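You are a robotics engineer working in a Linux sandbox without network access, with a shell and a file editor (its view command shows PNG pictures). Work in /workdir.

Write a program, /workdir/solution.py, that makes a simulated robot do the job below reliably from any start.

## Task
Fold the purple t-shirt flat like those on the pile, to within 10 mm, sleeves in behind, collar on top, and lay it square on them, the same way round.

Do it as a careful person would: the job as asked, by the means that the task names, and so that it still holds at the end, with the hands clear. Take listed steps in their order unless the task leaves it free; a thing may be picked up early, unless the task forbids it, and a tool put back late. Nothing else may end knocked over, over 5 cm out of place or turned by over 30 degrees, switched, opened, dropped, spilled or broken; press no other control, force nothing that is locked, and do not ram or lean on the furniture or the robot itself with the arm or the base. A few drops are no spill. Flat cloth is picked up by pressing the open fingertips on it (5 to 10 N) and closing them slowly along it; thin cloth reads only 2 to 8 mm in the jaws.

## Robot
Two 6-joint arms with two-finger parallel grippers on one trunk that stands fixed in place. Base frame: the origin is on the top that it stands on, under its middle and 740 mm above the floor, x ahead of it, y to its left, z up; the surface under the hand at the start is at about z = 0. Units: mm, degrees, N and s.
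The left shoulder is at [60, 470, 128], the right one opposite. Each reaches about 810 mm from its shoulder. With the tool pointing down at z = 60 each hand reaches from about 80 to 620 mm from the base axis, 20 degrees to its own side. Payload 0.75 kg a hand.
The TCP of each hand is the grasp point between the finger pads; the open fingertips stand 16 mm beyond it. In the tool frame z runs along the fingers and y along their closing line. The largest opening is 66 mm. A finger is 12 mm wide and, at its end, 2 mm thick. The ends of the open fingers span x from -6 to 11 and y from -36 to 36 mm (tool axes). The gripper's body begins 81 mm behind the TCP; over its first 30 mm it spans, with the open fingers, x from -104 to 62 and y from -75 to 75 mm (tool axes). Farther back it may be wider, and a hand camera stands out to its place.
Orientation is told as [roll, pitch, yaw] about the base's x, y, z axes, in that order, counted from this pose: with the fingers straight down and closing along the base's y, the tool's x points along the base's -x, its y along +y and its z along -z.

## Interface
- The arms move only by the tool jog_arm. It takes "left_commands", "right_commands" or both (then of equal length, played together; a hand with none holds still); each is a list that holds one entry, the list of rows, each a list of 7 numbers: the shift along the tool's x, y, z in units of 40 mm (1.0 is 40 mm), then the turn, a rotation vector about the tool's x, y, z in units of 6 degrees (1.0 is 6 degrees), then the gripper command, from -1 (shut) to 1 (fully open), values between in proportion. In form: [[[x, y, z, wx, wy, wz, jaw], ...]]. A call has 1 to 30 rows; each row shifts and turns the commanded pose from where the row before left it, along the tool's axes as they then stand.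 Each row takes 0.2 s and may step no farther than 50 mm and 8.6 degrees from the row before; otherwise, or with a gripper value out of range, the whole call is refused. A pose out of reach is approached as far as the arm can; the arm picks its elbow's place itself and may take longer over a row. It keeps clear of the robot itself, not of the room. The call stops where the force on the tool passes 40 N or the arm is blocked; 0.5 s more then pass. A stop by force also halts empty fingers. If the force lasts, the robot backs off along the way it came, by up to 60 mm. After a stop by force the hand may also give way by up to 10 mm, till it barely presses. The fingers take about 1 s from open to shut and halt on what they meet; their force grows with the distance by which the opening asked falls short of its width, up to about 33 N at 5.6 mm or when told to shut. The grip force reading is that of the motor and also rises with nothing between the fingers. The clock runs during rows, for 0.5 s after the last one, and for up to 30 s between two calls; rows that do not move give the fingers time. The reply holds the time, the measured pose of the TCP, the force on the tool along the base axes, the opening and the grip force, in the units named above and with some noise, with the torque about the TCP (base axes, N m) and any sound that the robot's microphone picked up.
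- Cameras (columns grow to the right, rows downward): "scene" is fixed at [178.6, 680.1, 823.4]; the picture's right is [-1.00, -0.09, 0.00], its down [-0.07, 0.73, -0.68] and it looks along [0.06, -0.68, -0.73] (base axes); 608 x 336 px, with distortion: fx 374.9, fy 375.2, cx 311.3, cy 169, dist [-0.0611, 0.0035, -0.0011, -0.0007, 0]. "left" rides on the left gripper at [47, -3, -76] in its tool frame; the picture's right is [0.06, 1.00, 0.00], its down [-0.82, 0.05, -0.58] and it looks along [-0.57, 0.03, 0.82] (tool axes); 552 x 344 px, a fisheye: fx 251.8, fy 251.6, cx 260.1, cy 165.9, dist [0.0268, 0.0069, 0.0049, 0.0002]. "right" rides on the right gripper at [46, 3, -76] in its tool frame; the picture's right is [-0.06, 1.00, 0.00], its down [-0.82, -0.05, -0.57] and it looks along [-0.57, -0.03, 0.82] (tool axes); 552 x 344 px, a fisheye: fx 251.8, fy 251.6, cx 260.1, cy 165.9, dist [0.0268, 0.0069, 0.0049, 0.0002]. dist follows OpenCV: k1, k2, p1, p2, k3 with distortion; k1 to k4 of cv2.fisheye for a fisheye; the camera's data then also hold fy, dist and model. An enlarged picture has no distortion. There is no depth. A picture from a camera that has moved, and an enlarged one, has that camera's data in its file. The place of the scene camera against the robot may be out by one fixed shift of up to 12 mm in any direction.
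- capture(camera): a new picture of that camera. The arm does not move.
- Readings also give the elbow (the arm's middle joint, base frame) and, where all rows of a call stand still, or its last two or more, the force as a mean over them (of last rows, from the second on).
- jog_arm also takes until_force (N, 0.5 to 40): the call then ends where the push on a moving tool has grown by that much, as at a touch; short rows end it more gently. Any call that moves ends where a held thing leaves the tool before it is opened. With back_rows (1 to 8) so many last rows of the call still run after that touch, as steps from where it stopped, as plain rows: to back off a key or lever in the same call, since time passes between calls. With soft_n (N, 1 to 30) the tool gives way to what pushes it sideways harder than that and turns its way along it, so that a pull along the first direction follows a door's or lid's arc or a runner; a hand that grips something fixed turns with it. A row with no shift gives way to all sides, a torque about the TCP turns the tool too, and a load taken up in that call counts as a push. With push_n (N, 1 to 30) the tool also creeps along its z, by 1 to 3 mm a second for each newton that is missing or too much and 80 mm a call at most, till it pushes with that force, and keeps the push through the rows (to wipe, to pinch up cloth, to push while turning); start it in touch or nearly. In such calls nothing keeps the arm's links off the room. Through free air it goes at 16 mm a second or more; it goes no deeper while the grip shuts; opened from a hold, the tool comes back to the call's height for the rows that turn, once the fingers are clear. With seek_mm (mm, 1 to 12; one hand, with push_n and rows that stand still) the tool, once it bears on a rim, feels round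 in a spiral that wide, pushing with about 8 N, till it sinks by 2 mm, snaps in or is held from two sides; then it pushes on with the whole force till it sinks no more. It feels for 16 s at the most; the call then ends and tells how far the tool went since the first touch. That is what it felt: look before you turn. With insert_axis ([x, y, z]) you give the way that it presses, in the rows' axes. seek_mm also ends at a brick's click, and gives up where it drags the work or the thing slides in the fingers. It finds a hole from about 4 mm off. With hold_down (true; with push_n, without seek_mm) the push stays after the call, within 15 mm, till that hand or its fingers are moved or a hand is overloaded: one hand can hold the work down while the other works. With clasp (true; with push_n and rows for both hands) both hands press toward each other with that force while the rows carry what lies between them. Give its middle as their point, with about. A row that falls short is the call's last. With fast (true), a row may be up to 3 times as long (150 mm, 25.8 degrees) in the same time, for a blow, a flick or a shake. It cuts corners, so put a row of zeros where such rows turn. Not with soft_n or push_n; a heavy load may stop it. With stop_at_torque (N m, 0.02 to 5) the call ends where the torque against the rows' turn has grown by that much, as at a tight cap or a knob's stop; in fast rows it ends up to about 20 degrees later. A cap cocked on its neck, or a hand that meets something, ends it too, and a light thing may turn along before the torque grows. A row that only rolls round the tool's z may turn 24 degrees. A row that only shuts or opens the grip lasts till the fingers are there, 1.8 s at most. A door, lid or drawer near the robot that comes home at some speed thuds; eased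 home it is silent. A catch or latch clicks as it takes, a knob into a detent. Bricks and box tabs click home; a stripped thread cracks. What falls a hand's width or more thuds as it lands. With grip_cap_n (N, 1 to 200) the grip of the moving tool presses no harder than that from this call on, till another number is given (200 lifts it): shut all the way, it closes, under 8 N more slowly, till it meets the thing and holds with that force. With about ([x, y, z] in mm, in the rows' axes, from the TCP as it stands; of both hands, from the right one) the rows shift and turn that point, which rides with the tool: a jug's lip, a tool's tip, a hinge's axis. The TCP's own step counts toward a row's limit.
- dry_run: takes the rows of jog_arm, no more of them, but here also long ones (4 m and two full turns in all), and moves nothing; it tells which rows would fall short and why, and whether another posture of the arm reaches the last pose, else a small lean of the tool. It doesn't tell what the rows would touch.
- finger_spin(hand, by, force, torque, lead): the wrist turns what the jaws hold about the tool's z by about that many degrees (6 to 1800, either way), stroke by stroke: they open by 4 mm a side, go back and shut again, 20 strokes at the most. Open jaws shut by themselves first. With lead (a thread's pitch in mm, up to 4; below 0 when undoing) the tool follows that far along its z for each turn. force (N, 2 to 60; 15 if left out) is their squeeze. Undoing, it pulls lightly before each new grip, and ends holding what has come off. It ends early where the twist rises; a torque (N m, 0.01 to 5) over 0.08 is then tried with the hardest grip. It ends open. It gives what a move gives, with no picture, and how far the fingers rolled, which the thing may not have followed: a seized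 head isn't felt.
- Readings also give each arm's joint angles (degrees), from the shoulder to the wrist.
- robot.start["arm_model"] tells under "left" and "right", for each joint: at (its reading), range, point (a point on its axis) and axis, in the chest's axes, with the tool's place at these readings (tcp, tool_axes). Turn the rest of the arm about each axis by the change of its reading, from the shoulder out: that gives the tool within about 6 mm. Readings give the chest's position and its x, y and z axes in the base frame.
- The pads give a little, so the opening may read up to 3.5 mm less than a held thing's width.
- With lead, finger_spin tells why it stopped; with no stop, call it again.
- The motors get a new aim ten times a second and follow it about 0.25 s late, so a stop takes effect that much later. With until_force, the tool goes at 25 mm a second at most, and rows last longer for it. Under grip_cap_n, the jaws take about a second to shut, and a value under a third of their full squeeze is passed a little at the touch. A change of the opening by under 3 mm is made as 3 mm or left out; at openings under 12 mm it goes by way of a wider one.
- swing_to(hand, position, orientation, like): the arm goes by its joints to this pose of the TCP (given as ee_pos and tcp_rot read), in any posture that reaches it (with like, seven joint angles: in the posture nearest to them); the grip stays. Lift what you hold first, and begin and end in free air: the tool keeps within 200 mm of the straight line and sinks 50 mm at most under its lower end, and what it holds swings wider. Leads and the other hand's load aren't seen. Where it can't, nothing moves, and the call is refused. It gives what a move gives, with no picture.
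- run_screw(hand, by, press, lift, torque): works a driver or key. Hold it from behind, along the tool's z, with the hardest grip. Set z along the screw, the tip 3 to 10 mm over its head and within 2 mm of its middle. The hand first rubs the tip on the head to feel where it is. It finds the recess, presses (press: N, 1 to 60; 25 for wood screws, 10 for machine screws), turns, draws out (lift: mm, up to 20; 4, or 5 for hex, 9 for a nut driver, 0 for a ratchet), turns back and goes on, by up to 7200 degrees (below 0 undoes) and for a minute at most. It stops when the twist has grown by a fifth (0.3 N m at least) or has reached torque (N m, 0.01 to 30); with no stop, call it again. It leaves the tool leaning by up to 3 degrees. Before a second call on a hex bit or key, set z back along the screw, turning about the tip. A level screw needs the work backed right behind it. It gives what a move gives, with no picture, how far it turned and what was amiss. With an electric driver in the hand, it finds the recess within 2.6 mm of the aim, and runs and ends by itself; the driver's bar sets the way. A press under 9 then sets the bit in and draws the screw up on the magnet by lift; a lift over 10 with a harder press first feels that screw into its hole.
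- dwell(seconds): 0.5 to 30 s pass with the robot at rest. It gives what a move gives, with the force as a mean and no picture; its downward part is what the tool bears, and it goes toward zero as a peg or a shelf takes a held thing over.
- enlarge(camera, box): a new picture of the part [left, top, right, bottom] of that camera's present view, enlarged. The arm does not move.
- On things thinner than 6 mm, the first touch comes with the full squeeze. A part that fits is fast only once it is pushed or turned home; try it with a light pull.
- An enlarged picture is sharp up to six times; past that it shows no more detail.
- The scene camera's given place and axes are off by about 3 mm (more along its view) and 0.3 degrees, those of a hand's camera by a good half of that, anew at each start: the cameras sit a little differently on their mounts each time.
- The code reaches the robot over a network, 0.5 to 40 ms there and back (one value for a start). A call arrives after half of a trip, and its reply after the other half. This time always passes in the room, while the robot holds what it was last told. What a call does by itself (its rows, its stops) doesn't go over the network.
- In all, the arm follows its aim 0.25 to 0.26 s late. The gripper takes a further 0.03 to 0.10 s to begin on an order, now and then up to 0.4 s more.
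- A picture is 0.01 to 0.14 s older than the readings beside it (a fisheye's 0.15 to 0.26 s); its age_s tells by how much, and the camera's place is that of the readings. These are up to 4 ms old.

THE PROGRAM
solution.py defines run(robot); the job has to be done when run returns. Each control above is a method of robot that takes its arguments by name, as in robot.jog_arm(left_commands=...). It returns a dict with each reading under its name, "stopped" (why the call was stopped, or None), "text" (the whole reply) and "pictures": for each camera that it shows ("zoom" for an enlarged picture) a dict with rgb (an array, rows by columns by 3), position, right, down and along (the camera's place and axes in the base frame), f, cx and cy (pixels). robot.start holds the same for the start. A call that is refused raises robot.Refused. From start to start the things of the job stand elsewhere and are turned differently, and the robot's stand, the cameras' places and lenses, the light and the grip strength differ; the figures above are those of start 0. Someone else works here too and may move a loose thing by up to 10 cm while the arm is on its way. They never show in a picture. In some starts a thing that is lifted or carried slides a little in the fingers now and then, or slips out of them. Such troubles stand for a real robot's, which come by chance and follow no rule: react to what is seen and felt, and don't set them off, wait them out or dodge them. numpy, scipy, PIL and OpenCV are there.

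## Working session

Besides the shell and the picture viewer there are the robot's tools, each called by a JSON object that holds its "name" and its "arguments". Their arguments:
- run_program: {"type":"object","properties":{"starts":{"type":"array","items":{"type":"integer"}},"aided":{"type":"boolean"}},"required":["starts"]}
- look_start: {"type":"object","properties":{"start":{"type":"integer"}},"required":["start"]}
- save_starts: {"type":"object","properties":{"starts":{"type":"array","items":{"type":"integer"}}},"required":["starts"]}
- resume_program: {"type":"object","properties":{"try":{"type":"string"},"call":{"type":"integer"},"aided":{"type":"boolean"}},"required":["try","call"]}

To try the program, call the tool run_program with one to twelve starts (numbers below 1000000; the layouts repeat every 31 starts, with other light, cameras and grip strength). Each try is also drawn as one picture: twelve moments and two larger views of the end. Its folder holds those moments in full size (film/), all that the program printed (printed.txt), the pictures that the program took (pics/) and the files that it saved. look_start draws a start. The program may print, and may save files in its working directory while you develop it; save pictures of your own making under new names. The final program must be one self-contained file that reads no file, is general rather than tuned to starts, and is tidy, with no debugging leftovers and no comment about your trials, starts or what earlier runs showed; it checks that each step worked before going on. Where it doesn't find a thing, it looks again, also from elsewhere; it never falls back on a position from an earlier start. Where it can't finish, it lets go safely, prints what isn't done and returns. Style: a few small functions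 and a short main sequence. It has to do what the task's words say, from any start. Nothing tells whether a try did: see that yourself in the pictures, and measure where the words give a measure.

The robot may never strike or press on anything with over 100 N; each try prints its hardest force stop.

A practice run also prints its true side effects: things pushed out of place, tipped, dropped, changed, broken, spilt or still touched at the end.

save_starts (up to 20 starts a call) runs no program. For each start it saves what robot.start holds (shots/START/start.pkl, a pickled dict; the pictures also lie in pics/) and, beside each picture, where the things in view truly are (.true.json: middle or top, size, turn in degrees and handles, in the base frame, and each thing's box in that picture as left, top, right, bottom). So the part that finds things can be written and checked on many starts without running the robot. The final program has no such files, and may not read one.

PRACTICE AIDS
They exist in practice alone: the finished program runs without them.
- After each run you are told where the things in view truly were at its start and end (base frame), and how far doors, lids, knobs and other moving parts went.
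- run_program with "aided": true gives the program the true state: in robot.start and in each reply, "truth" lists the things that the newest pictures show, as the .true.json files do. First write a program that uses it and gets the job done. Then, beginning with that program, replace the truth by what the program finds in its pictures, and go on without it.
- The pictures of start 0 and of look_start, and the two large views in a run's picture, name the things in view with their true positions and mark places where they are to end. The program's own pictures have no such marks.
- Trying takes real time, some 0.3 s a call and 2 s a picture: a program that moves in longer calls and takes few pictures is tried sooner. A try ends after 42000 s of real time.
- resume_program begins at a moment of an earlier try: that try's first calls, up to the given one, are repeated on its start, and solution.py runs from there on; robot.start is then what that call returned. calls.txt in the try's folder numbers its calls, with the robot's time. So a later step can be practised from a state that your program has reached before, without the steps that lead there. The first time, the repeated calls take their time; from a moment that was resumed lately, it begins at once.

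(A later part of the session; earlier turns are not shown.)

View /tmp/a.png

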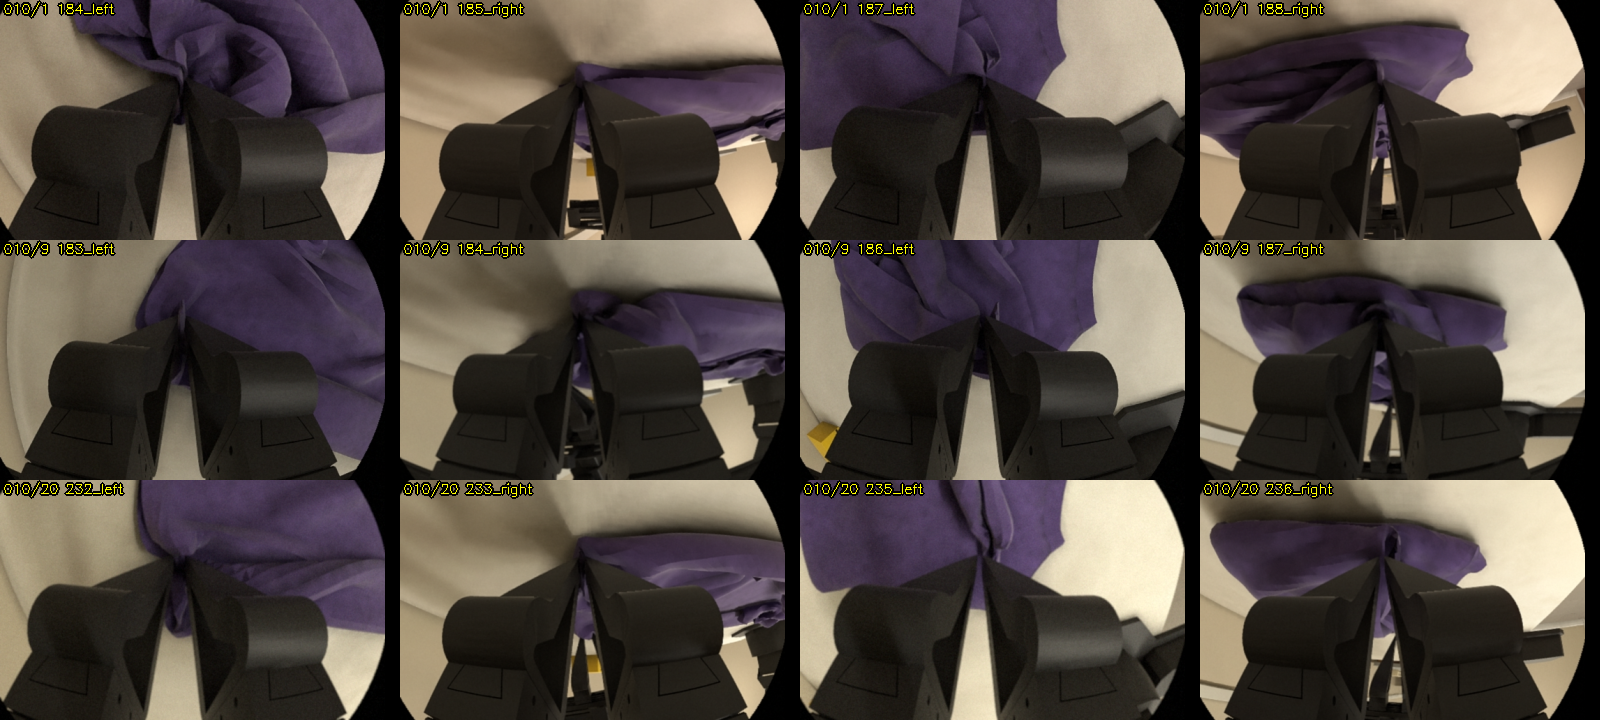

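```bash
cd /workdir/src; wc -l *.py; cat core.py
```

```text
   477 core.py
   448 core_009.py
    54 dbg.py
   180 hands.py
   166 hands_009.py
   135 hands_old.py
   276 job1.py
   318 job2.py
   371 job3.py
    19 x1.py
  2444 total
"""Unfolds a crumpled t-shirt, folds it like those on the pile and lays it on them."""
from dataclasses import dataclass

import cv2
import numpy as np
from scipy import ndimage
from scipy.optimize import least_squares
from scipy.spatial import cKDTree
from scipy.spatial.transform import Rotation

HANDS = ("left", "right")
SIDE = {"left": 1, "right": -1}
SHOULDER = {"left": np.array([60.0, 470, 128]), "right": np.array([60.0, -470, 128])}
JOINT_LOW = np.array([-165, -98, 30, -100, 14, -165])
JOINT_HIGH = np.array([165, 65, 170, 100, 120, 165])
HAND_RIM = np.array([[x, s * y, -97] for x, y in ((-104, 0), (-104, 45), (0, 75), (62, 45), (62, 0))
                     for s in (-1, 1)], float)
FAR_LIMIT = 590
OPEN = 66
CELL = 2.0


class Trouble(Exception):
    """A step did not work."""


# ---------------------------------------------------------------- geometry

def rot(axes, *angles):
    """Turns about moving axes in degrees, as matrices; the angles may be arrays."""
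    result = np.eye(3)
    for axis, angle in zip(axes, angles):
        cross = np.cross(np.eye(3), np.eye(3)["XYZ".index(axis)])
        angle = np.radians(angle)[..., None, None]
        result = result @ (np.eye(3) + np.sin(angle) * cross + (1 - np.cos(angle)) * (cross @ cross))
    return result


def norm(v):
    return np.linalg.norm(v, axis=-1)


def bearing(v):
    return np.degrees(np.arctan2(v[..., 1], v[..., 0]))


def toward(angle):
    return np.stack([np.cos(np.radians(angle)), np.sin(np.radians(angle))], -1)


def wrap(angle, period=360):
    return (angle + period / 2) % period - period / 2


def at_height(xy, z):
    return np.concatenate([xy, np.broadcast_to(z, np.shape(xy)[:-1])[..., None]], -1)


def grid(*axes):
    return np.stack(np.meshgrid(*axes, indexing="ij"), -1).reshape(-1, len(axes)).astype(float)


@dataclass
class Frame:
    """A garment's place on the table: u runs across it to the right, v along it toward the collar."""
    origin: np.ndarray
    angle: float

    def world(self, uv):
        return self.origin + np.asarray(uv) @ toward(np.array([self.angle - 90, self.angle]))

    def local(self, xy):
        return (xy - self.origin) @ toward(np.array([self.angle - 90, self.angle])).T


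def forward(hand, joints):
    """Fingertip position and tool axes at these joint angles."""
    q = np.moveaxis(joints, -1, 0)
    upper, fore = rot("ZY", q[0], q[1]), rot("ZY", q[0], q[1] + q[2] - 90)
    axes = fore @ rot("XYX", *q[3:]) @ rot("Y", 90)
    return SHOULDER[hand] + upper @ [60, 0, 300] + 300 * fore[..., 0] + 216 * axes[..., 2], axes


def inverse(hand, tip, axes):
    """Joint angles for a fingertip pose; a stretched arm where it is out of reach."""
    wrist = tip - 216 * axes[..., 2] - SHOULDER[hand]
    span = norm(wrist)
    rise = np.degrees(np.arcsin(wrist[..., 2] / span))
    upper, fore = (np.degrees(np.arccos(np.clip((a * a + span ** 2 - b * b) / (2 * a * span), -1, 1)))
                   for a, b in ((305.94, 300), (300, 305.94)))
    rest = np.swapaxes(rot("ZY", bearing(wrist), fore - rise), -1, -2) @ axes @ rot("Y", -90)
    arm = np.stack([bearing(wrist), 78.69 - rise - upper, 11.31 + upper + fore], -1)
    return np.concatenate([arm, Rotation.from_matrix(rest).as_euler("XYX", degrees=True)], -1)


def hand_axes(heading, tilt):
    """Tool axes with the jaws closing across `heading`, the fingers tilted along the vectors `tilt`."""
    swing = Rotation.from_rotvec(at_height(tilt[..., ::-1] * [1, -1], 0), degrees=True).as_matrix()
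    return swing @ rot("Z", heading) @ np.diag([-1.0, 1, -1])


# ---------------------------------------------------------------- arms

class Arms:
    """Moves both arms along joint paths, allowing for the offsets of their joint readings."""

    def __init__(self, robot):
        self.robot, self.reply = robot, robot.start
        self.offset = {hand: np.zeros(6) for hand in HANDS}
        self.command = {hand: self.read(hand) for hand in HANDS}
        self.opening = {hand: OPEN for hand in HANDS}
        self.queue, self.holding = [], set()
        self.pile, self.pile_size, self.pile_top = None, None, 0.0

    def read(self, hand):
        axes = rot("ZYX", *self.reply[hand + "_tcp_rot"][::-1]) @ np.diag([-1.0, 1, -1])
        return inverse(hand, self.reply[hand + "_ee_pos"] + 16 * axes[:, 2], axes)

    def tip(self, hand):
        return forward(hand, self.read(hand) + self.offset[hand])[0]

    def aim(self, hand):
        """Joint angles at the end of all that is planned."""
        return (self.queue[-1][0] if self.queue else self.command)[hand] + self.offset[hand]

    def holds(self, hand):
        return self.reply[hand + "_finger_gap"] > 0.8

    def over_pile(self, points, margin):
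        return (abs(self.pile.local(points[..., :2])) < self.pile_size / 2 + margin).all(-1)

    def strain(self, hand, tip, axes, partner=None, room=0):
        """Joint angles for candidate poses, and how far each breaks a joint limit or a clearance."""
        joints = inverse(hand, tip, axes)
        wrist = tip - 216 * axes[:, :, 2]
        cost = abs(joints - np.clip(joints, JOINT_LOW, JOINT_HIGH)).sum(1)
        cost += np.maximum(0, norm(wrist - SHOULDER[hand]) - 598)
        rim = np.asarray(tip)[..., None, :] + HAND_RIM @ np.swapaxes(axes, 1, 2)
        floor = 15 + (self.pile_top * self.over_pile(rim, 15) if self.pile else 0)
        gaps = [rim[..., 2] - floor, FAR_LIMIT - rim[..., 0]]
        elbow = SHOULDER[hand] + rot("ZY", joints[:, 0], joints[:, 1]) @ [60, 0, 300]
        for part, size in ((rim, 55), (np.linspace(wrist, elbow, 4, axis=1), 100)):
            gaps.append(np.hypot(part[..., 0] + 0.31 * np.maximum(0, part[..., 2] - 100), part[..., 1]) - size - room)
        if partner is not None:
            for part, size in ((rim, 20), (wrist[:, None], 65)):
                gaps.append((part - (tip + partner) / 2) @ (tip - partner) / norm(tip - partner) - size)
        return joints, cost + sum(np.maximum(0, -gap.min(1)) for gap in gaps)

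    def plan(self, paths=None, opening=None, step=48.0, rows=1):
        """Queues rows along joint paths {hand: [joints, ...]}, while the jaws go evenly to `opening`."""
        joints, jaws = self.queue[-1] if self.queue else (self.command, self.opening)
        count = max(map(len, paths.values())) if paths else 1
        fine, cost = {}, np.full(count * 12, 1e-6)
        for hand in HANDS:
            path = [np.clip(q, JOINT_LOW, JOINT_HIGH) - self.offset[hand] for q in (paths or {}).get(hand, [])]
            path = np.array([joints[hand], *path])
            fine[hand] = ndimage.map_coordinates(
                path, grid(np.linspace(0, len(path) - 1, len(cost) + 1), range(6)).T, order=1,
                mode="nearest").reshape(-1, 6)
            tips, axes = forward(hand, fine[hand])
            turns = Rotation.from_matrix(np.swapaxes(axes[:-1], 1, 2) @ axes[1:]).magnitude()
            cost = np.max([cost, norm(np.diff(tips - 16 * axes[..., 2], axis=0)) / step, np.degrees(turns) / 8.2], 0)
        total = np.concatenate([[0], np.cumsum(cost)])
        rows = max(rows, int(np.ceil(total[-1])))
        for part in np.arange(1, rows + 1) / rows:
            self.queue.append((
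                {h: np.array([np.interp(part * total[-1], total, q) for q in fine[h].T]) for h in HANDS},
                {h: jaws[h] + part * ((opening or {}).get(h, jaws[h]) - jaws[h]) for h in HANDS}))

    def rows(self, hand, states):
        tips, axes = forward(hand, np.array([self.command[hand]] + [joints[hand] for joints, _ in states]))
        shift = np.einsum("nij,ni->nj", axes[:-1], np.diff(tips - 16 * axes[..., 2], axis=0))
        turn = Rotation.from_matrix(np.swapaxes(axes[:-1], 1, 2) @ axes[1:]).as_rotvec(degrees=True)
        jaws = np.clip([2 * opening[hand] / OPEN - 1 for _, opening in states], -1, 1)
        return np.column_stack([shift / 40, turn / 6, jaws]).tolist()

    def play(self):
        """Runs the queued rows; raises Trouble where the robot ends them early."""
        queue, self.queue = self.queue, []
        for first in range(0, len(queue), 30):
            states = queue[first:first + 30]
            moving = [h for h in HANDS if any(norm(q[h] - self.command[h]) > 1e-6 or jaws[h] != self.opening[h]
                                              for q, jaws in states)] or HANDS
            self.reply = self.robot.jog_arm(**{hand + "_commands": [self.rows(hand, states)] for hand in moving})
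            self.command, self.opening = states[-1]
            if self.reply["stopped"] or "out of reach" in self.reply["text"]:
                self.command = {h: self.read(h) if h in moving else self.command[h] for h in HANDS}
                raise Trouble(self.reply["stopped"] or "a pose was out of reach")

    def others_away(self, paths):
        """These paths, and for each other empty hand one to its resting place."""
        return {h: [np.array([10 * SIDE[h], -25, 100, 0, 100, 0])] for h in HANDS if h not in self.holding} | paths


# ---------------------------------------------------------------- cameras

@dataclass
class Picture:
    hand: str
    joints: np.ndarray
    rgb: np.ndarray


class Eyes:
    """The two hand cameras: choosing views, calibrating the joint offsets, mapping the table."""

    def __init__(self, arms):
        self.arms, self.lens, self.mount = arms, {}, {}
        self.random = np.random.default_rng(0)
        for hand in HANDS:
            self.lens[hand] = lens = arms.robot.start["pictures"][hand]
            tip, axes = forward(hand, arms.read(hand))
            self.mount[hand] = (axes.T @ (lens["position"] - tip),
                                axes.T @ np.column_stack([lens["right"], lens["down"], lens["along"]]))

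    def camera(self, hand, joints):
        tip, axes = forward(hand, joints)
        return tip + axes @ self.mount[hand][0], axes @ self.mount[hand][1]

    def project(self, hand, joints, points, margin=0):
        """Pixels of points, and how well each is seen from above (0 where the fingers hide it)."""
        lens, (place, axes) = self.lens[hand], self.camera(hand, joints)
        sight = points - place[..., None, :]
        local = sight @ axes
        off_axis = norm(local[..., :2]) + 1e-9
        angle = np.arctan2(off_axis, local[..., 2])
        radius = angle * np.polyval([*lens["dist"][::-1], 1], angle ** 2)
        shift = local[..., :2] * (radius / off_axis)[..., None] * [lens["f"], lens["fy"]]
        pixels = shift + [lens["cx"], lens["cy"]]
        across, down = abs(shift[..., 0]), shift[..., 1]
        clear = ((down < 0.28 * np.clip(across - 90, 0, 130) - 66 - margin)
                 | (across < 0.24 * np.maximum(0, down + 35) + 68 - margin))
        clear &= (norm(shift) < 255 - margin) & (abs(pixels[..., 1] - 171.5) < 169 - margin)
        return pixels, clear * (-sight[..., 2] / norm(sight)).clip(0) ** 2 / norm(sight)

    def views(self, hand, target, heights, count=3000):
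        """Random safe joint angles at which the hand's camera looks toward `target`."""
        draw = lambda low, high: self.random.uniform(low, high, count)
        place, turn = self.mount[hand]
        spread = 0.45 * heights[1] + max(0, norm(target[:2] - SHOULDER[hand][:2]) - 500)
        camera = target + at_height(toward(draw(0, 360)) * draw(0, spread)[:, None], draw(*heights))
        sight = target - camera
        axes = rot("ZYZ", bearing(sight), np.degrees(np.arccos(sight[:, 2] / norm(sight))), draw(-180, 180))
        axes = axes @ rot("XY", draw(-32, 30), draw(-25, 25)) @ turn.T
        tips = camera - axes @ place
        joints, cost = self.arms.strain(hand, tips, axes, room=55)
        return joints[(cost == 0) & (tips[:, 2] > self.arms.pile_top + 110) & (joints[:, 2] > 38) & (joints[:, 2] < 135)]

    def take(self, hand, views):
        """Pictures from these views, with the other arm out of the way."""
        pictures = []
        for joints in sorted(views, key=lambda q: q[5] * np.sign(views[0][5] - self.arms.aim(hand)[5])):
            self.arms.plan(self.arms.others_away({hand: [joints]}), {hand: OPEN})
            self.arms.plan(rows=2)
            try:
                self.arms.play()
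            except (Trouble, self.arms.robot.Refused) as trouble:
                print("A view was left out:", trouble)
                continue
            rgb = self.arms.robot.capture(camera=hand)["pictures"][hand]["rgb"]
            pictures.append(Picture(hand, self.arms.read(hand), rgb))
        return pictures

    def cover(self, hand, points, heights, most=4):
        """Pictures that together show `points` from as nearly above as the arm allows."""
        views = self.views(hand, points.mean(0), heights)
        quality = self.project(hand, views, points, margin=6)[1]
        quality = np.sqrt(quality / quality.max())
        quality[quality < 0.5 * quality.max(0)] = 0
        chosen, have = [], np.zeros(len(points))
        while len(chosen) < most and (not chosen or (have[quality.max(0) > 0] == 0).any()):
            travel = abs(views - (chosen[-1] if chosen else self.arms.aim(hand))).max(1)
            best = np.argmax(np.maximum(quality - have, 0).sum(1) * (1 - travel / 1500))
            chosen.append(views[best])
            have = np.maximum(have, quality[best])
        return self.take(hand, chosen)

    def chart(self, pictures, low, high, height):
        """The pictures laid on the level plane at `height`, without what the pile hides there."""
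        shape = ((np.asarray(high) - low) / CELL).astype(int)
        points = at_height(low + CELL * grid(range(shape[0]), range(shape[1])), height)
        rgb, best = np.zeros((*shape, 3), np.uint8), np.zeros(shape)
        for picture in pictures:
            joints = picture.joints + self.arms.offset[picture.hand]
            pixels, quality = self.project(picture.hand, joints, points)
            if self.arms.pile and height < self.arms.pile_top / 2:
                camera = self.camera(picture.hand, joints)[0]
                for part in np.linspace(0, self.arms.pile_top / camera[2], 4):
                    quality[self.arms.over_pile(points + part * (camera - points), 9)] = 0
            better = quality.reshape(shape) > best
            laid = cv2.remap(picture.rgb, pixels.reshape(*shape, 2).astype(np.float32), None, cv2.INTER_LINEAR)
            rgb[better], best[better] = laid[better], quality.reshape(shape)[better]
        return Chart(np.asarray(low), rgb, best > 0)

    def sight_print(self, hand, mark):
        """Joint angles and pixels of the print's marks, from a variety of wrist postures."""
        views = self.views(hand, mark, (260, 540), 12000)
        ring = mark + at_height(85 * toward(np.arange(0, 360, 45)), 0)
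        pixels, quality = self.project(hand, views, ring, margin=12)
        good = quality.min(1) > 0.45 * quality.min(1).max()
        views, traits = views[good], np.column_stack([views[good], pixels[good].mean(1) / 3])
        chosen = [0]
        while len(chosen) < 10:
            chosen.append(np.argmax(cKDTree(traits[chosen]).query(traits)[0]))
        found = [(picture.joints, self.chart([picture], mark[:2] - 200, mark[:2] + 200, mark[2]).marks())
                 for picture in self.take(hand, views[chosen])]
        return [(joints, self.project(hand, joints + self.arms.offset[hand], at_height(marks, mark[2]))[0])
                for joints, marks in found if marks is not None]

    def calibrate(self, mark):
        """Fits joint offsets and camera mounts to views of the print near `mark`; gives its height."""
        sightings = {hand: [] for hand in HANDS}
        for hand in HANDS * 3:
            if len(sightings[hand]) < 7:
                sightings[hand] += self.sight_print(hand, mark)
        if min(map(len, sightings.values())) < 5:
            raise Trouble("the print on the pile was not seen often enough")
        spread = np.tile([1.2, 0.5, 0.5, 4, 4, 4, 0.2, 0.2, 0.2, 1, 1, 1], 2)
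        mounts = dict(self.mount)

        def misfit(x):
            errors = []
            for hand, values in zip(HANDS, (x[9:] * spread).reshape(2, 12)):
                self.arms.offset[hand] = values[:6]
                self.mount[hand] = mounts[hand][0] + values[9:], mounts[hand][1] @ rot("XYZ", *values[6:9])
                joints, pixels = map(np.array, zip(*sightings[hand]))
                errors += [self.project(hand, joints + values[:6], x[:9].reshape(3, 3))[0] - pixels]
            return np.append(np.concatenate(errors) / 0.6, x[9:])

        rough = least_squares(misfit, np.append(np.tile(mark, 3), np.zeros(24)))
        fit = least_squares(misfit, rough.x, loss="soft_l1")
        if np.percentile(abs(misfit(fit.x)[:-24]), 85) > 3.5:
            self.arms.offset, self.mount = {hand: np.zeros(6) for hand in HANDS}, mounts
            raise Trouble("the views of the pile do not agree")
        print("CAL", list(map(len, sightings.values())), np.percentile(abs(fit.fun[:-24]), 85).round(2), fit.x[:9], self.arms.offset)  # DBG
        return fit.x[:9].reshape(3, 3).mean(0)


@dataclass
class Chart:
    """A top view of the table; rows run along x, columns along y."""
    corner: np.ndarray
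    rgb: np.ndarray
    seen: np.ndarray

    def __post_init__(self):
        red, green, blue = np.moveaxis(cv2.GaussianBlur(self.rgb.astype(np.float32), (0, 0), 0.7), -1, 0)
        total = red + green + blue + 20
        self.green = green
        self.purple = self.seen & (blue - green > 0.04 * total) & (red - green > 0.02 * total)
        self.cloth = ndimage.binary_fill_holes(self.purple)
        self.yellow = self.seen & self.cloth & (green - blue > 0.07 * total)
        self.xy = self.corner + CELL * np.stack(np.indices(self.seen.shape), -1)

    def at(self, layer, points):
        cells = np.moveaxis(points - self.corner, -1, 0) / CELL
        return ndimage.map_coordinates(layer.astype(np.float32), cells, order=0)

    def note(self):
        """Middle of the largest yellow print on purple cloth, or None."""
        spot = self.yellow & largest(ndimage.binary_dilation(self.yellow, iterations=4))
        return self.xy[spot].mean(0) if spot.sum() > 80 else None

    def marks(self):
        """The note's middle and a point in the left and the right half of the lettering, or None."""
        note = self.note()
        if note is None:
            return None
        top = ndimage.binary_fill_holes(ndimage.binary_closing(self.purple, iterations=6))
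        top = ndimage.binary_erosion(top, iterations=2) & (norm(self.xy - note) < 125)
        ink = top * np.maximum(0, self.green / np.median(self.green[top]) - 1.4)
        yellow = ndimage.binary_propagation(self.yellow & (ink > 0), mask=ink > 0.1)
        white = largest(ndimage.binary_dilation((ink > 0.3) & ~yellow, iterations=5)) & ~yellow & (ink > 0)
        if min(yellow.sum(), white.sum()) < 80 or not self.seen[ndimage.binary_dilation(yellow | white)].all():
            return None
        note, middle = (np.average(self.xy[part], 0, ink[part]) for part in (yellow, white))
        variance, axes = np.linalg.eigh(np.cov(self.xy[white].T, aweights=ink[white]))
        half = axes[:, 1] * np.sqrt(variance[1]) * np.sign(np.linalg.det([axes[:, 1], note - middle]))
        return np.array([note, middle - half, middle + half]) if variance[0] < 64 and 33 < norm(half) < 48 else None


def largest(mask):
    labels, _ = ndimage.label(mask)
    return labels == 1 + np.argmax(np.bincount(labels.ravel(), minlength=2)[1:])


# ---------------------------------------------------------------- the shirt

HALF_PATTERN = np.array([[157, 0], [157, 255], [195, 240], [247, 322], [157, 380], [62, 418], [53, 435], [22, 425]], float)
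PATTERN = np.concatenate([HALF_PATTERN, HALF_PATTERN[::-1] * [-1, 1]])


def trace(polygon, spacing):
    """Evenly spaced points round a counter-clockwise polygon, and the bearings of its outward normals."""
    closed = np.vstack([polygon, polygon[:1]])
    along = np.concatenate([[0], np.cumsum(norm(np.diff(closed, axis=0)))])
    points = np.column_stack([np.interp(np.arange(0, along[-1], spacing), along, c) for c in closed.T])
    return points, bearing(np.roll(points, -1, 0) - np.roll(points, 1, 0)) - 90


OUTLINE, OUTLINE_NORMALS = trace(PATTERN, 6)
NECK = OUTLINE[:, 1] > 412
SHOULDERS = (OUTLINE[:, 1] > 385) & ~NECK
HEM = OUTLINE[:, 1] < 1
SIDES = (OUTLINE[:, 1] < 220) & ~HEM


def shape_terms(uv):
    """The terms by which the pattern may shift, shear and bend at these places."""
    u, v = np.moveaxis((np.asarray(uv) - [0, 220]) / 200, -1, 0)
    return np.stack([np.ones_like(u), u, v, u * v, v * v], -1)


class Shirt:
    """The shirt as one chart shows it: its edge, and the place where its pattern fits that best."""

    def __init__(self, chart, before=None):
        self.chart, self.mask = chart, largest(ndimage.binary_opening(chart.cloth))
        self.area = self.mask.sum() * CELL ** 2
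        if self.area < 8000:
            raise Trouble("the shirt is not in view")
        self.points = chart.xy[self.mask]
        contour = cv2.findContours(self.mask.astype(np.uint8), cv2.RETR_EXTERNAL, cv2.CHAIN_APPROX_NONE)[0][0]
        edge = ndimage.gaussian_filter1d(chart.corner + CELL * contour[:, 0, ::-1], 1.2, axis=0, mode="wrap")
        self.edge, self.normals = trace(edge, 4)
        self.tree = cKDTree(self.edge)
        starts = [(before.frame, before.warp)] if before else [(frame, np.zeros((5, 2))) for frame in self.guesses()]
        self.frame, self.warp, self.fits = max((self.refine(*start) for start in starts),
                                               key=lambda found: (found[2] * (1 + NECK)).sum())

    def guesses(self):
        peaks = []
        for angle in range(0, 360, 3):
            own, seen = np.nonzero(abs(wrap(OUTLINE_NORMALS[:, None] + angle - 90 - self.normals)) < 20)
            origins = self.edge[seen] - Frame(np.zeros(2), angle).world(OUTLINE)[own]
            votes, *bins = np.histogram2d(*origins.T, [np.arange(-900, 1300, 8)] * 2, weights=1.0 + NECK[own])
            votes = cv2.GaussianBlur(votes, (3, 3), 0.8)
            cell = np.unravel_index(votes.argmax(), votes.shape)
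            peaks.append((votes.max(), Frame(bins[0][list(cell)] + 4.0, angle)))
        return [frame for _, frame in sorted(peaks, key=lambda peak: -peak[0])[:12]]

    def refine(self, frame, warp):
        """Draws the pattern onto the edge, letting it give a little; tells which of its points get there."""
        terms, stiffness = shape_terms(OUTLINE), np.diag(np.repeat([0.02, 0.4, 0.4, 1.2, 1.2], 2))
        change = np.zeros((5, 2))
        for reach in (14, 18, 18, 18, 16, 14, 12, 10, 8, 8):
            points = frame.world(OUTLINE) + terms @ (warp + change)
            distance, near = self.tree.query(points)
            fits = (distance < reach) & (abs(wrap(OUTLINE_NORMALS + frame.angle - 90 - self.normals[near])) < 35)
            normal = toward(self.normals[near][fits])
            slope = (terms[fits, :, None] * normal[:, None]).reshape(-1, 10)
            error = ((self.edge[near] - points)[fits] * normal).sum(1) + slope @ change.ravel()
            change = np.linalg.solve(slope.T @ slope + stiffness, slope.T @ error).reshape(5, 2)
        return frame, warp + change, fits

    def place(self, uv):
        """Where these places of the pattern lie on the table."""
        return self.frame.world(uv) + shape_terms(uv) @ self.warp

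    def course(self, start, end):
        return bearing(self.place(end) - self.place(start))

    def covers(self, points):
        return self.chart.at(self.mask, points) > 0

    def reach(self, side, v):
        """How far the cloth reaches to that side of its middle line at v."""
        across = np.arange(0, 270.0)
        return across[self.covers(self.place(grid(side * across, [v])))].max(initial=0)

    def fit(self, part, side=0):
        """The share of that part of the pattern (on that side) which lies on the edge."""
        return self.fits[part & (OUTLINE[:, 0] * side >= 0)].mean()

    def face_up(self):
        chest = norm(self.chart.xy[self.chart.yellow & self.mask] - self.place([0, 318])) < 55
        return chest.sum() > 100
```

```bash
cd /workdir/src; cat hands.py; cat dbg.py; cat build.sh
```

```text
# ---------------------------------------------------------------- handling cloth

@dataclass
class Move:
    """One hand pinches at `grip`, closing along the bearing `line`, and follows `path`.

    The rows of the path are x, y, z and the turn about the upright. With `anchored`, one finger
    stays at `grip` and the other comes to it from along `line`.
    """
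    grip: np.ndarray
    line: float
    path: np.ndarray
    opening: float = 42
    anchored: bool = True
    slack: float = 0.3
    lean: tuple = (0, 0)
    level: float = 0


def spaced(path):
    """The path without its first point, cut into short steps; its fourth column is an angle."""
    path = np.array(path, float)
    counts = np.ceil(norm(np.diff(path[:, :4], axis=0) * [1, 1, 1, 4]) / 70 + 1e-6).astype(int)
    return np.concatenate([np.linspace(a, b, n + 1)[1:] for a, b, n in zip(path, path[1:], counts)])


class Hands:
    """Pinches cloth, carries it and lets it go."""
    PINCHES = grid(range(-60, 61, 6), range(-42, 49, 3), (-8, 0, 8))
    CARRIES = grid((-60, -25, 0, 25, 60), range(-104, 105, 8), range(-104, 105, 8))

    def __init__(self, arms):
        self.arms, self.heading = arms, {}

    def pinch_pose(self, hand, move, heading, partner):
        """The best heading near `heading` and its tool axes for this pinch, and what they cost."""
        turn, tilt, cant = self.PINCHES.T
        axes = hand_axes(heading + turn, tilt[:, None] * toward(heading + turn) + cant[:, None] * toward(heading + turn + 90))
        cost = abs(turn) / move.slack + 0.7 * abs(tilt) + 3 * abs(cant)
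        middle = move.grip + move.anchored * move.opening / 2 * toward(move.line)
        for point in (at_height(move.grip, move.level - 7), at_height(middle, move.level + 35)):
            joints, strain = self.arms.strain(hand, point, axes, None if partner is None else point + partner)
            cost += 20 * strain + np.maximum(0, 45 - joints[:, 2]) + 0.03 * abs(joints[:, 5])
        best = cost.argmin()
        return heading + turn[best], axes[best], cost[best]

    def trail(self, hand, joints, heading, path, lean=(0, 0), partners=None):
        """Joint angles along a path, as upright (or at last as leaning) as the arm allows, and their cost."""
        turn, tilt = self.CARRIES[:, 0], self.CARRIES[:, 1:]
        trail, total = [joints], 0
        for index, point in enumerate(path):
            axes = hand_axes(heading + point[3] + turn, tilt)
            options, strain = self.arms.strain(hand, point[:3], axes, None if partners is None else partners[index, :3])
            cost = norm(tilt - np.multiply(lean, (index + 1) / len(path))) + 2 * abs(turn) + 20 * strain
            cost += np.maximum(0, 45 - options[:, 2])
            best = np.argmin(cost + 0.004 * ((options - trail[-1]) ** 2).sum(1))
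            total += cost[best] / len(path) + 20 * strain[best] + 0.0004 * ((options[best] - trail[-1]) ** 2).sum()
            trail.append(options[best])
        return trail[1:], total

    def prepare(self, moves):
        """For each hand the pinch (middle, tool axes), the path's joint angles and its first heading; and the cost of all."""
        plans, total = {}, 0
        for hand, move in moves.items():
            other = next((moves[h] for h in moves if h != hand), None)
            options = []
            for side in (-90, 90):
                heading, axes, cost = self.pinch_pose(hand, move, move.line + side, other and at_height(other.grip - move.grip, 0))
                middle = move.grip + move.anchored * move.opening / 2 * toward(heading - side)
                trail, more = self.trail(hand, inverse(hand, at_height(move.grip, move.level), axes), move.line + side,
                                         move.path, move.lean, other and other.path)
                options.append((cost + more, middle, axes, trail, move.line + side))
            cost, *plans[hand] = min(options, key=lambda option: option[0])
            total += cost
        return plans, total

    def touch(self, choices):
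        """Sets the open fingertips on the cloth for the cheapest of these sets of moves {hand: Move}.

        Gives those moves, their plans, and for each hand a function from a place to joint angles that press there.
        """
        (plans, cost), moves = min(((self.prepare(moves), moves) for moves in choices), key=lambda option: option[0][1])
        print("touch", round(cost), {h: (m.grip.round(), round(m.line), np.round(m.path[-1]), plans[h][2][-1].round()) for h, m in moves.items()})  # DBG
        if cost > 900:
            raise Trouble("the cloth is out of reach")
        arms = self.arms
        pose = lambda hand, xy, z: inverse(hand, at_height(xy, z), plans[hand][1])
        hover = {h: pose(h, plans[h][0], moves[h].level + 35) for h in moves}
        centre = np.mean([move.grip for move in moves.values()], 0)
        apart = {h: 60 * (moves[h].grip - centre) / (1 + norm(moves[h].grip - centre)) for h in moves}
        arms.plan(arms.others_away({h: [self.shifted(h, hover[h], [*apart[h], 110])] for h in moves}),
                  {h: moves[h].opening for h in moves})
        arms.plan({h: [self.shifted(h, hover[h], [0, 0, 50])] for h in moves})
        arms.plan({h: [hover[h]] for h in moves}, step=30)
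        arms.play()
        lag = {h: arms.command[h] - arms.read(h) for h in moves}
        arms.plan({h: [pose(h, plans[h][0], moves[h].level + 3) + lag[h]] for h in moves}, step=12)
        try:
            arms.play()
        except Trouble as trouble:
            print("The cloth is thick here:", trouble)
        print("lag", {h: (arms.tip(h) - at_height(plans[h][0], moves[h].level + 3)).round(1) for h in moves})  # DBG
        depth = {h: max(moves[h].level, arms.tip(h)[2] - 6) - norm(moves[h].grip - SHOULDER[h][:2]) / 70 for h in moves}
        return moves, plans, lambda hand, xy, ease=0: pose(hand, xy, depth[hand] + ease) + lag[hand]

    def pinch(self, *choices):
        """Takes hold for the cheapest of these sets of moves {hand: Move}; gives it and its joint paths."""
        arms = self.arms
        moves, plans, pressing = self.touch(choices)
        arms.plan({h: [pressing(h, plans[h][0])] for h in moves})
        anchored = any(move.anchored for move in moves.values())
        arms.plan({h: [pressing(h, moves[h].grip)] for h in moves}, dict.fromkeys(moves, 0), rows=6 if anchored else 1)
        arms.plan(rows=1)
        try:
            arms.play()
        except Trouble as trouble:
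            print("The cloth is thick here:", trouble)
            arms.plan(opening=dict.fromkeys(moves, 0))
            arms.play()
        snap("pinch", *moves)  # DBG
        arms.holding |= set(moves)
        self.heading |= {h: plans[h][3] for h in moves}
        self.check()
        return moves, {h: plans[h][2] for h in moves}

    def carry(self, *choices):
        """Makes the cheapest of these sets of moves {hand: Move}; gives the one that it made."""
        moves, trails = self.pinch(*choices)
        self.run(trails, {h: moves[h].path for h in moves})
        return moves

    def follow(self, paths, step=48, lean=(0, 0)):
        """Carries what is held on along these paths {hand: rows of x, y, z, turn}."""
        partner = lambda hand: next((paths[h] for h in paths if h != hand), None)
        self.run({h: self.trail(h, self.arms.aim(h), self.heading[h], paths[h], lean, partner(h))[0] for h in paths}, paths, step)

    def run(self, trails, paths, step=48):
        self.heading |= {h: self.heading[h] + paths[h][-1][3] for h in paths}
        self.arms.plan(trails, step=step)
        self.arms.play()
        self.check()

    def check(self):
        if not all(self.arms.holds(hand) for hand in self.arms.holding):
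            raise Trouble("the cloth is not in the jaws")

    def wipe(self, *choices):
        """Draws the cloth under the fingertips along to the end of the move's path."""
        moves, plans, pressing = self.touch(choices)
        self.arms.plan({h: [pressing(h, plans[h][0], 0)] for h in moves})
        self.arms.plan({h: [pressing(h, xy, 0) for xy in moves[h].path[:, :2]] for h in moves}, step=12)
        self.arms.play()  # DBG
        snap("wiped", *moves)  # DBG
        self.rise(moves)

    def shifted(self, hand, joints, shift):
        tip, axes = forward(hand, joints)
        lean = np.degrees(np.arccos(min(1, -axes[2, 2]))) * toward(bearing(axes[:, 2]))
        heading = bearing((hand_axes(0, lean).T @ axes)[:, 1] * [-1, 1, 1]) - 90
        return self.trail(hand, joints, heading, [np.append(tip + shift, 0)], lean)[0][0]

    def release(self, direction, stroke=0, exact=False):
        """Opens the jaws toward that bearing, strokes the cloth flat by that much and rises."""
        arms = self.arms
        hands, arms.holding = sorted(arms.holding), set()
        snap("held", *hands)  # DBG
        if exact:
            arms.plan({h: [arms.aim(h) + arms.command[h] - arms.read(h)] for h in hands}, rows=2)
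        poses = {h: forward(h, arms.aim(h)) for h in hands}
        for shift, rows in ((13, 3), (14 + stroke, 1)):
            arms.plan({h: [inverse(h, tip + at_height(shift * toward(direction), 0), axes)] for h, (tip, axes) in poses.items()},
                      dict.fromkeys(hands, 30), step=20, rows=rows)
        self.rise(hands)

    def rise(self, hands):
        for height in (45, 80):
            self.arms.plan({h: [self.shifted(h, self.arms.aim(h), [0, 0, height])] for h in hands})
        self.arms.play()

# ================================================================ development only
import sys as _sys, os as _os, time as _time, pickle as _pickle, traceback as _tb
np.set_printoptions(precision=1, suppress=True, linewidth=200)
class Spy:
    def __init__(s, robot):
        s.robot, s.start, s.Refused = robot, robot.start, robot.Refused
        s.n, s.t, s.truth, s.charts, s.arms = 0, robot.start['time'], robot.start.get('truth'), 0, None
    def thing(s, name):
        c = [t for t in s.truth or [] if name in t['name']]
        return max(c, key=lambda t: t['centre'][2]) if c else None
    def __getattr__(s, name):
        def call(**k):
            t = _time.time(); r = getattr(s.robot, name)(**k); s.n += 1
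            if r.get('truth'):
                new = {x['name'] for x in r['truth']}
                s.truth = r['truth'] + [x for x in s.truth or [] if x['name'] not in new]
            if name == 'jog_arm':
                who = '<'.join(f.name for f in _tb.extract_stack()[-3:-7:-1] if f.name not in ('run', 'job'))
                msg = f"#{s.n} {who} t={r['time']:.1f} dt={r['time']-s.t:.1f} real={_time.time()-t:.0f}"
                for h in HANDS:
                    if h + '_commands' in k:
                        msg += f" | {h[0]} p={np.round(r[h+'_ee_pos']).astype(int).tolist()} F={np.round(r[h+'_wrist_force']).astype(int).tolist()} gap={r[h+'_finger_gap']}"
                extra = [l for l in r['text'].split('\n') if not l.startswith(('left_', 'right_', 'time', 'chest', 'stops so far', 'left joints', 'right joints'))]
                print(msg, *extra, flush=True); s.t = r['time']
            return r
        return call
SPY = None
def show(chart, name, marks=(), lines=()):
    SPY.charts += 1
    name = f'{SPY.charts:02d}_{name}'
    sh = SPY.thing('choir')
    _pickle.dump(dict(corner=chart.corner, rgb=chart.rgb, seen=chart.seen, truth=sh, pile=SPY.thing('folded'), call=SPY.n,
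                      marks=[np.array(m) for m in marks], lines=[np.array(l) for l in lines]), open(f'c{name}.pkl', 'wb'))
    print(f'== chart {name} after call {SPY.n}', {k: np.round(v, 2).tolist() for k, v in (sh or {}).items() if k in ('own_corners', 'neck', 'lies_open', 'top_z')}, flush=True)
def start_no(): return int(_os.getcwd().split('start')[-1].split('_')[0])
def run(robot):
    global SPY
    out = _sys.stdout; _sys.stdout = open('log.txt', 'w', buffering=1); SPY = Spy(robot); print(_time.ctime())
    try: job(SPY)
    except Exception: _tb.print_exc(file=_sys.stdout)
    print('END', _time.ctime()); _sys.stdout = out
def save(j):
    d = {k: v for k, v in j.__dict__.items() if k not in ('arms', 'eyes', 'hands')}
    a = {k: v for k, v in j.arms.__dict__.items() if k not in ('robot', 'reply')}
    conv = lambda x: {k: (('F', v.origin, v.angle) if isinstance(v, Frame) else v) for k, v in x.items()}
    _pickle.dump((conv(d), conv(a), j.eyes.mount), open(f's{SPY.n}.state', 'wb'))
def restore(j, path):
    d, a, j.eyes.mount = _pickle.load(open(path, 'rb'))
    conv = lambda x: {k: (Frame(*v[1:]) if isinstance(v, tuple) and v[0] == 'F' else v) for k, v in x.items()}
    j.__dict__.update(conv(d)); j.arms.__dict__.update(conv(a))
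def snap(tag, *cams):
    for c in cams:
        SPY.capture(camera=c); print(f'   snap {tag} {c} {SPY.n}')
#!/bin/bash
cd /workdir/src; cat core.py "$@" dbg.py > /workdir/solution.py
```

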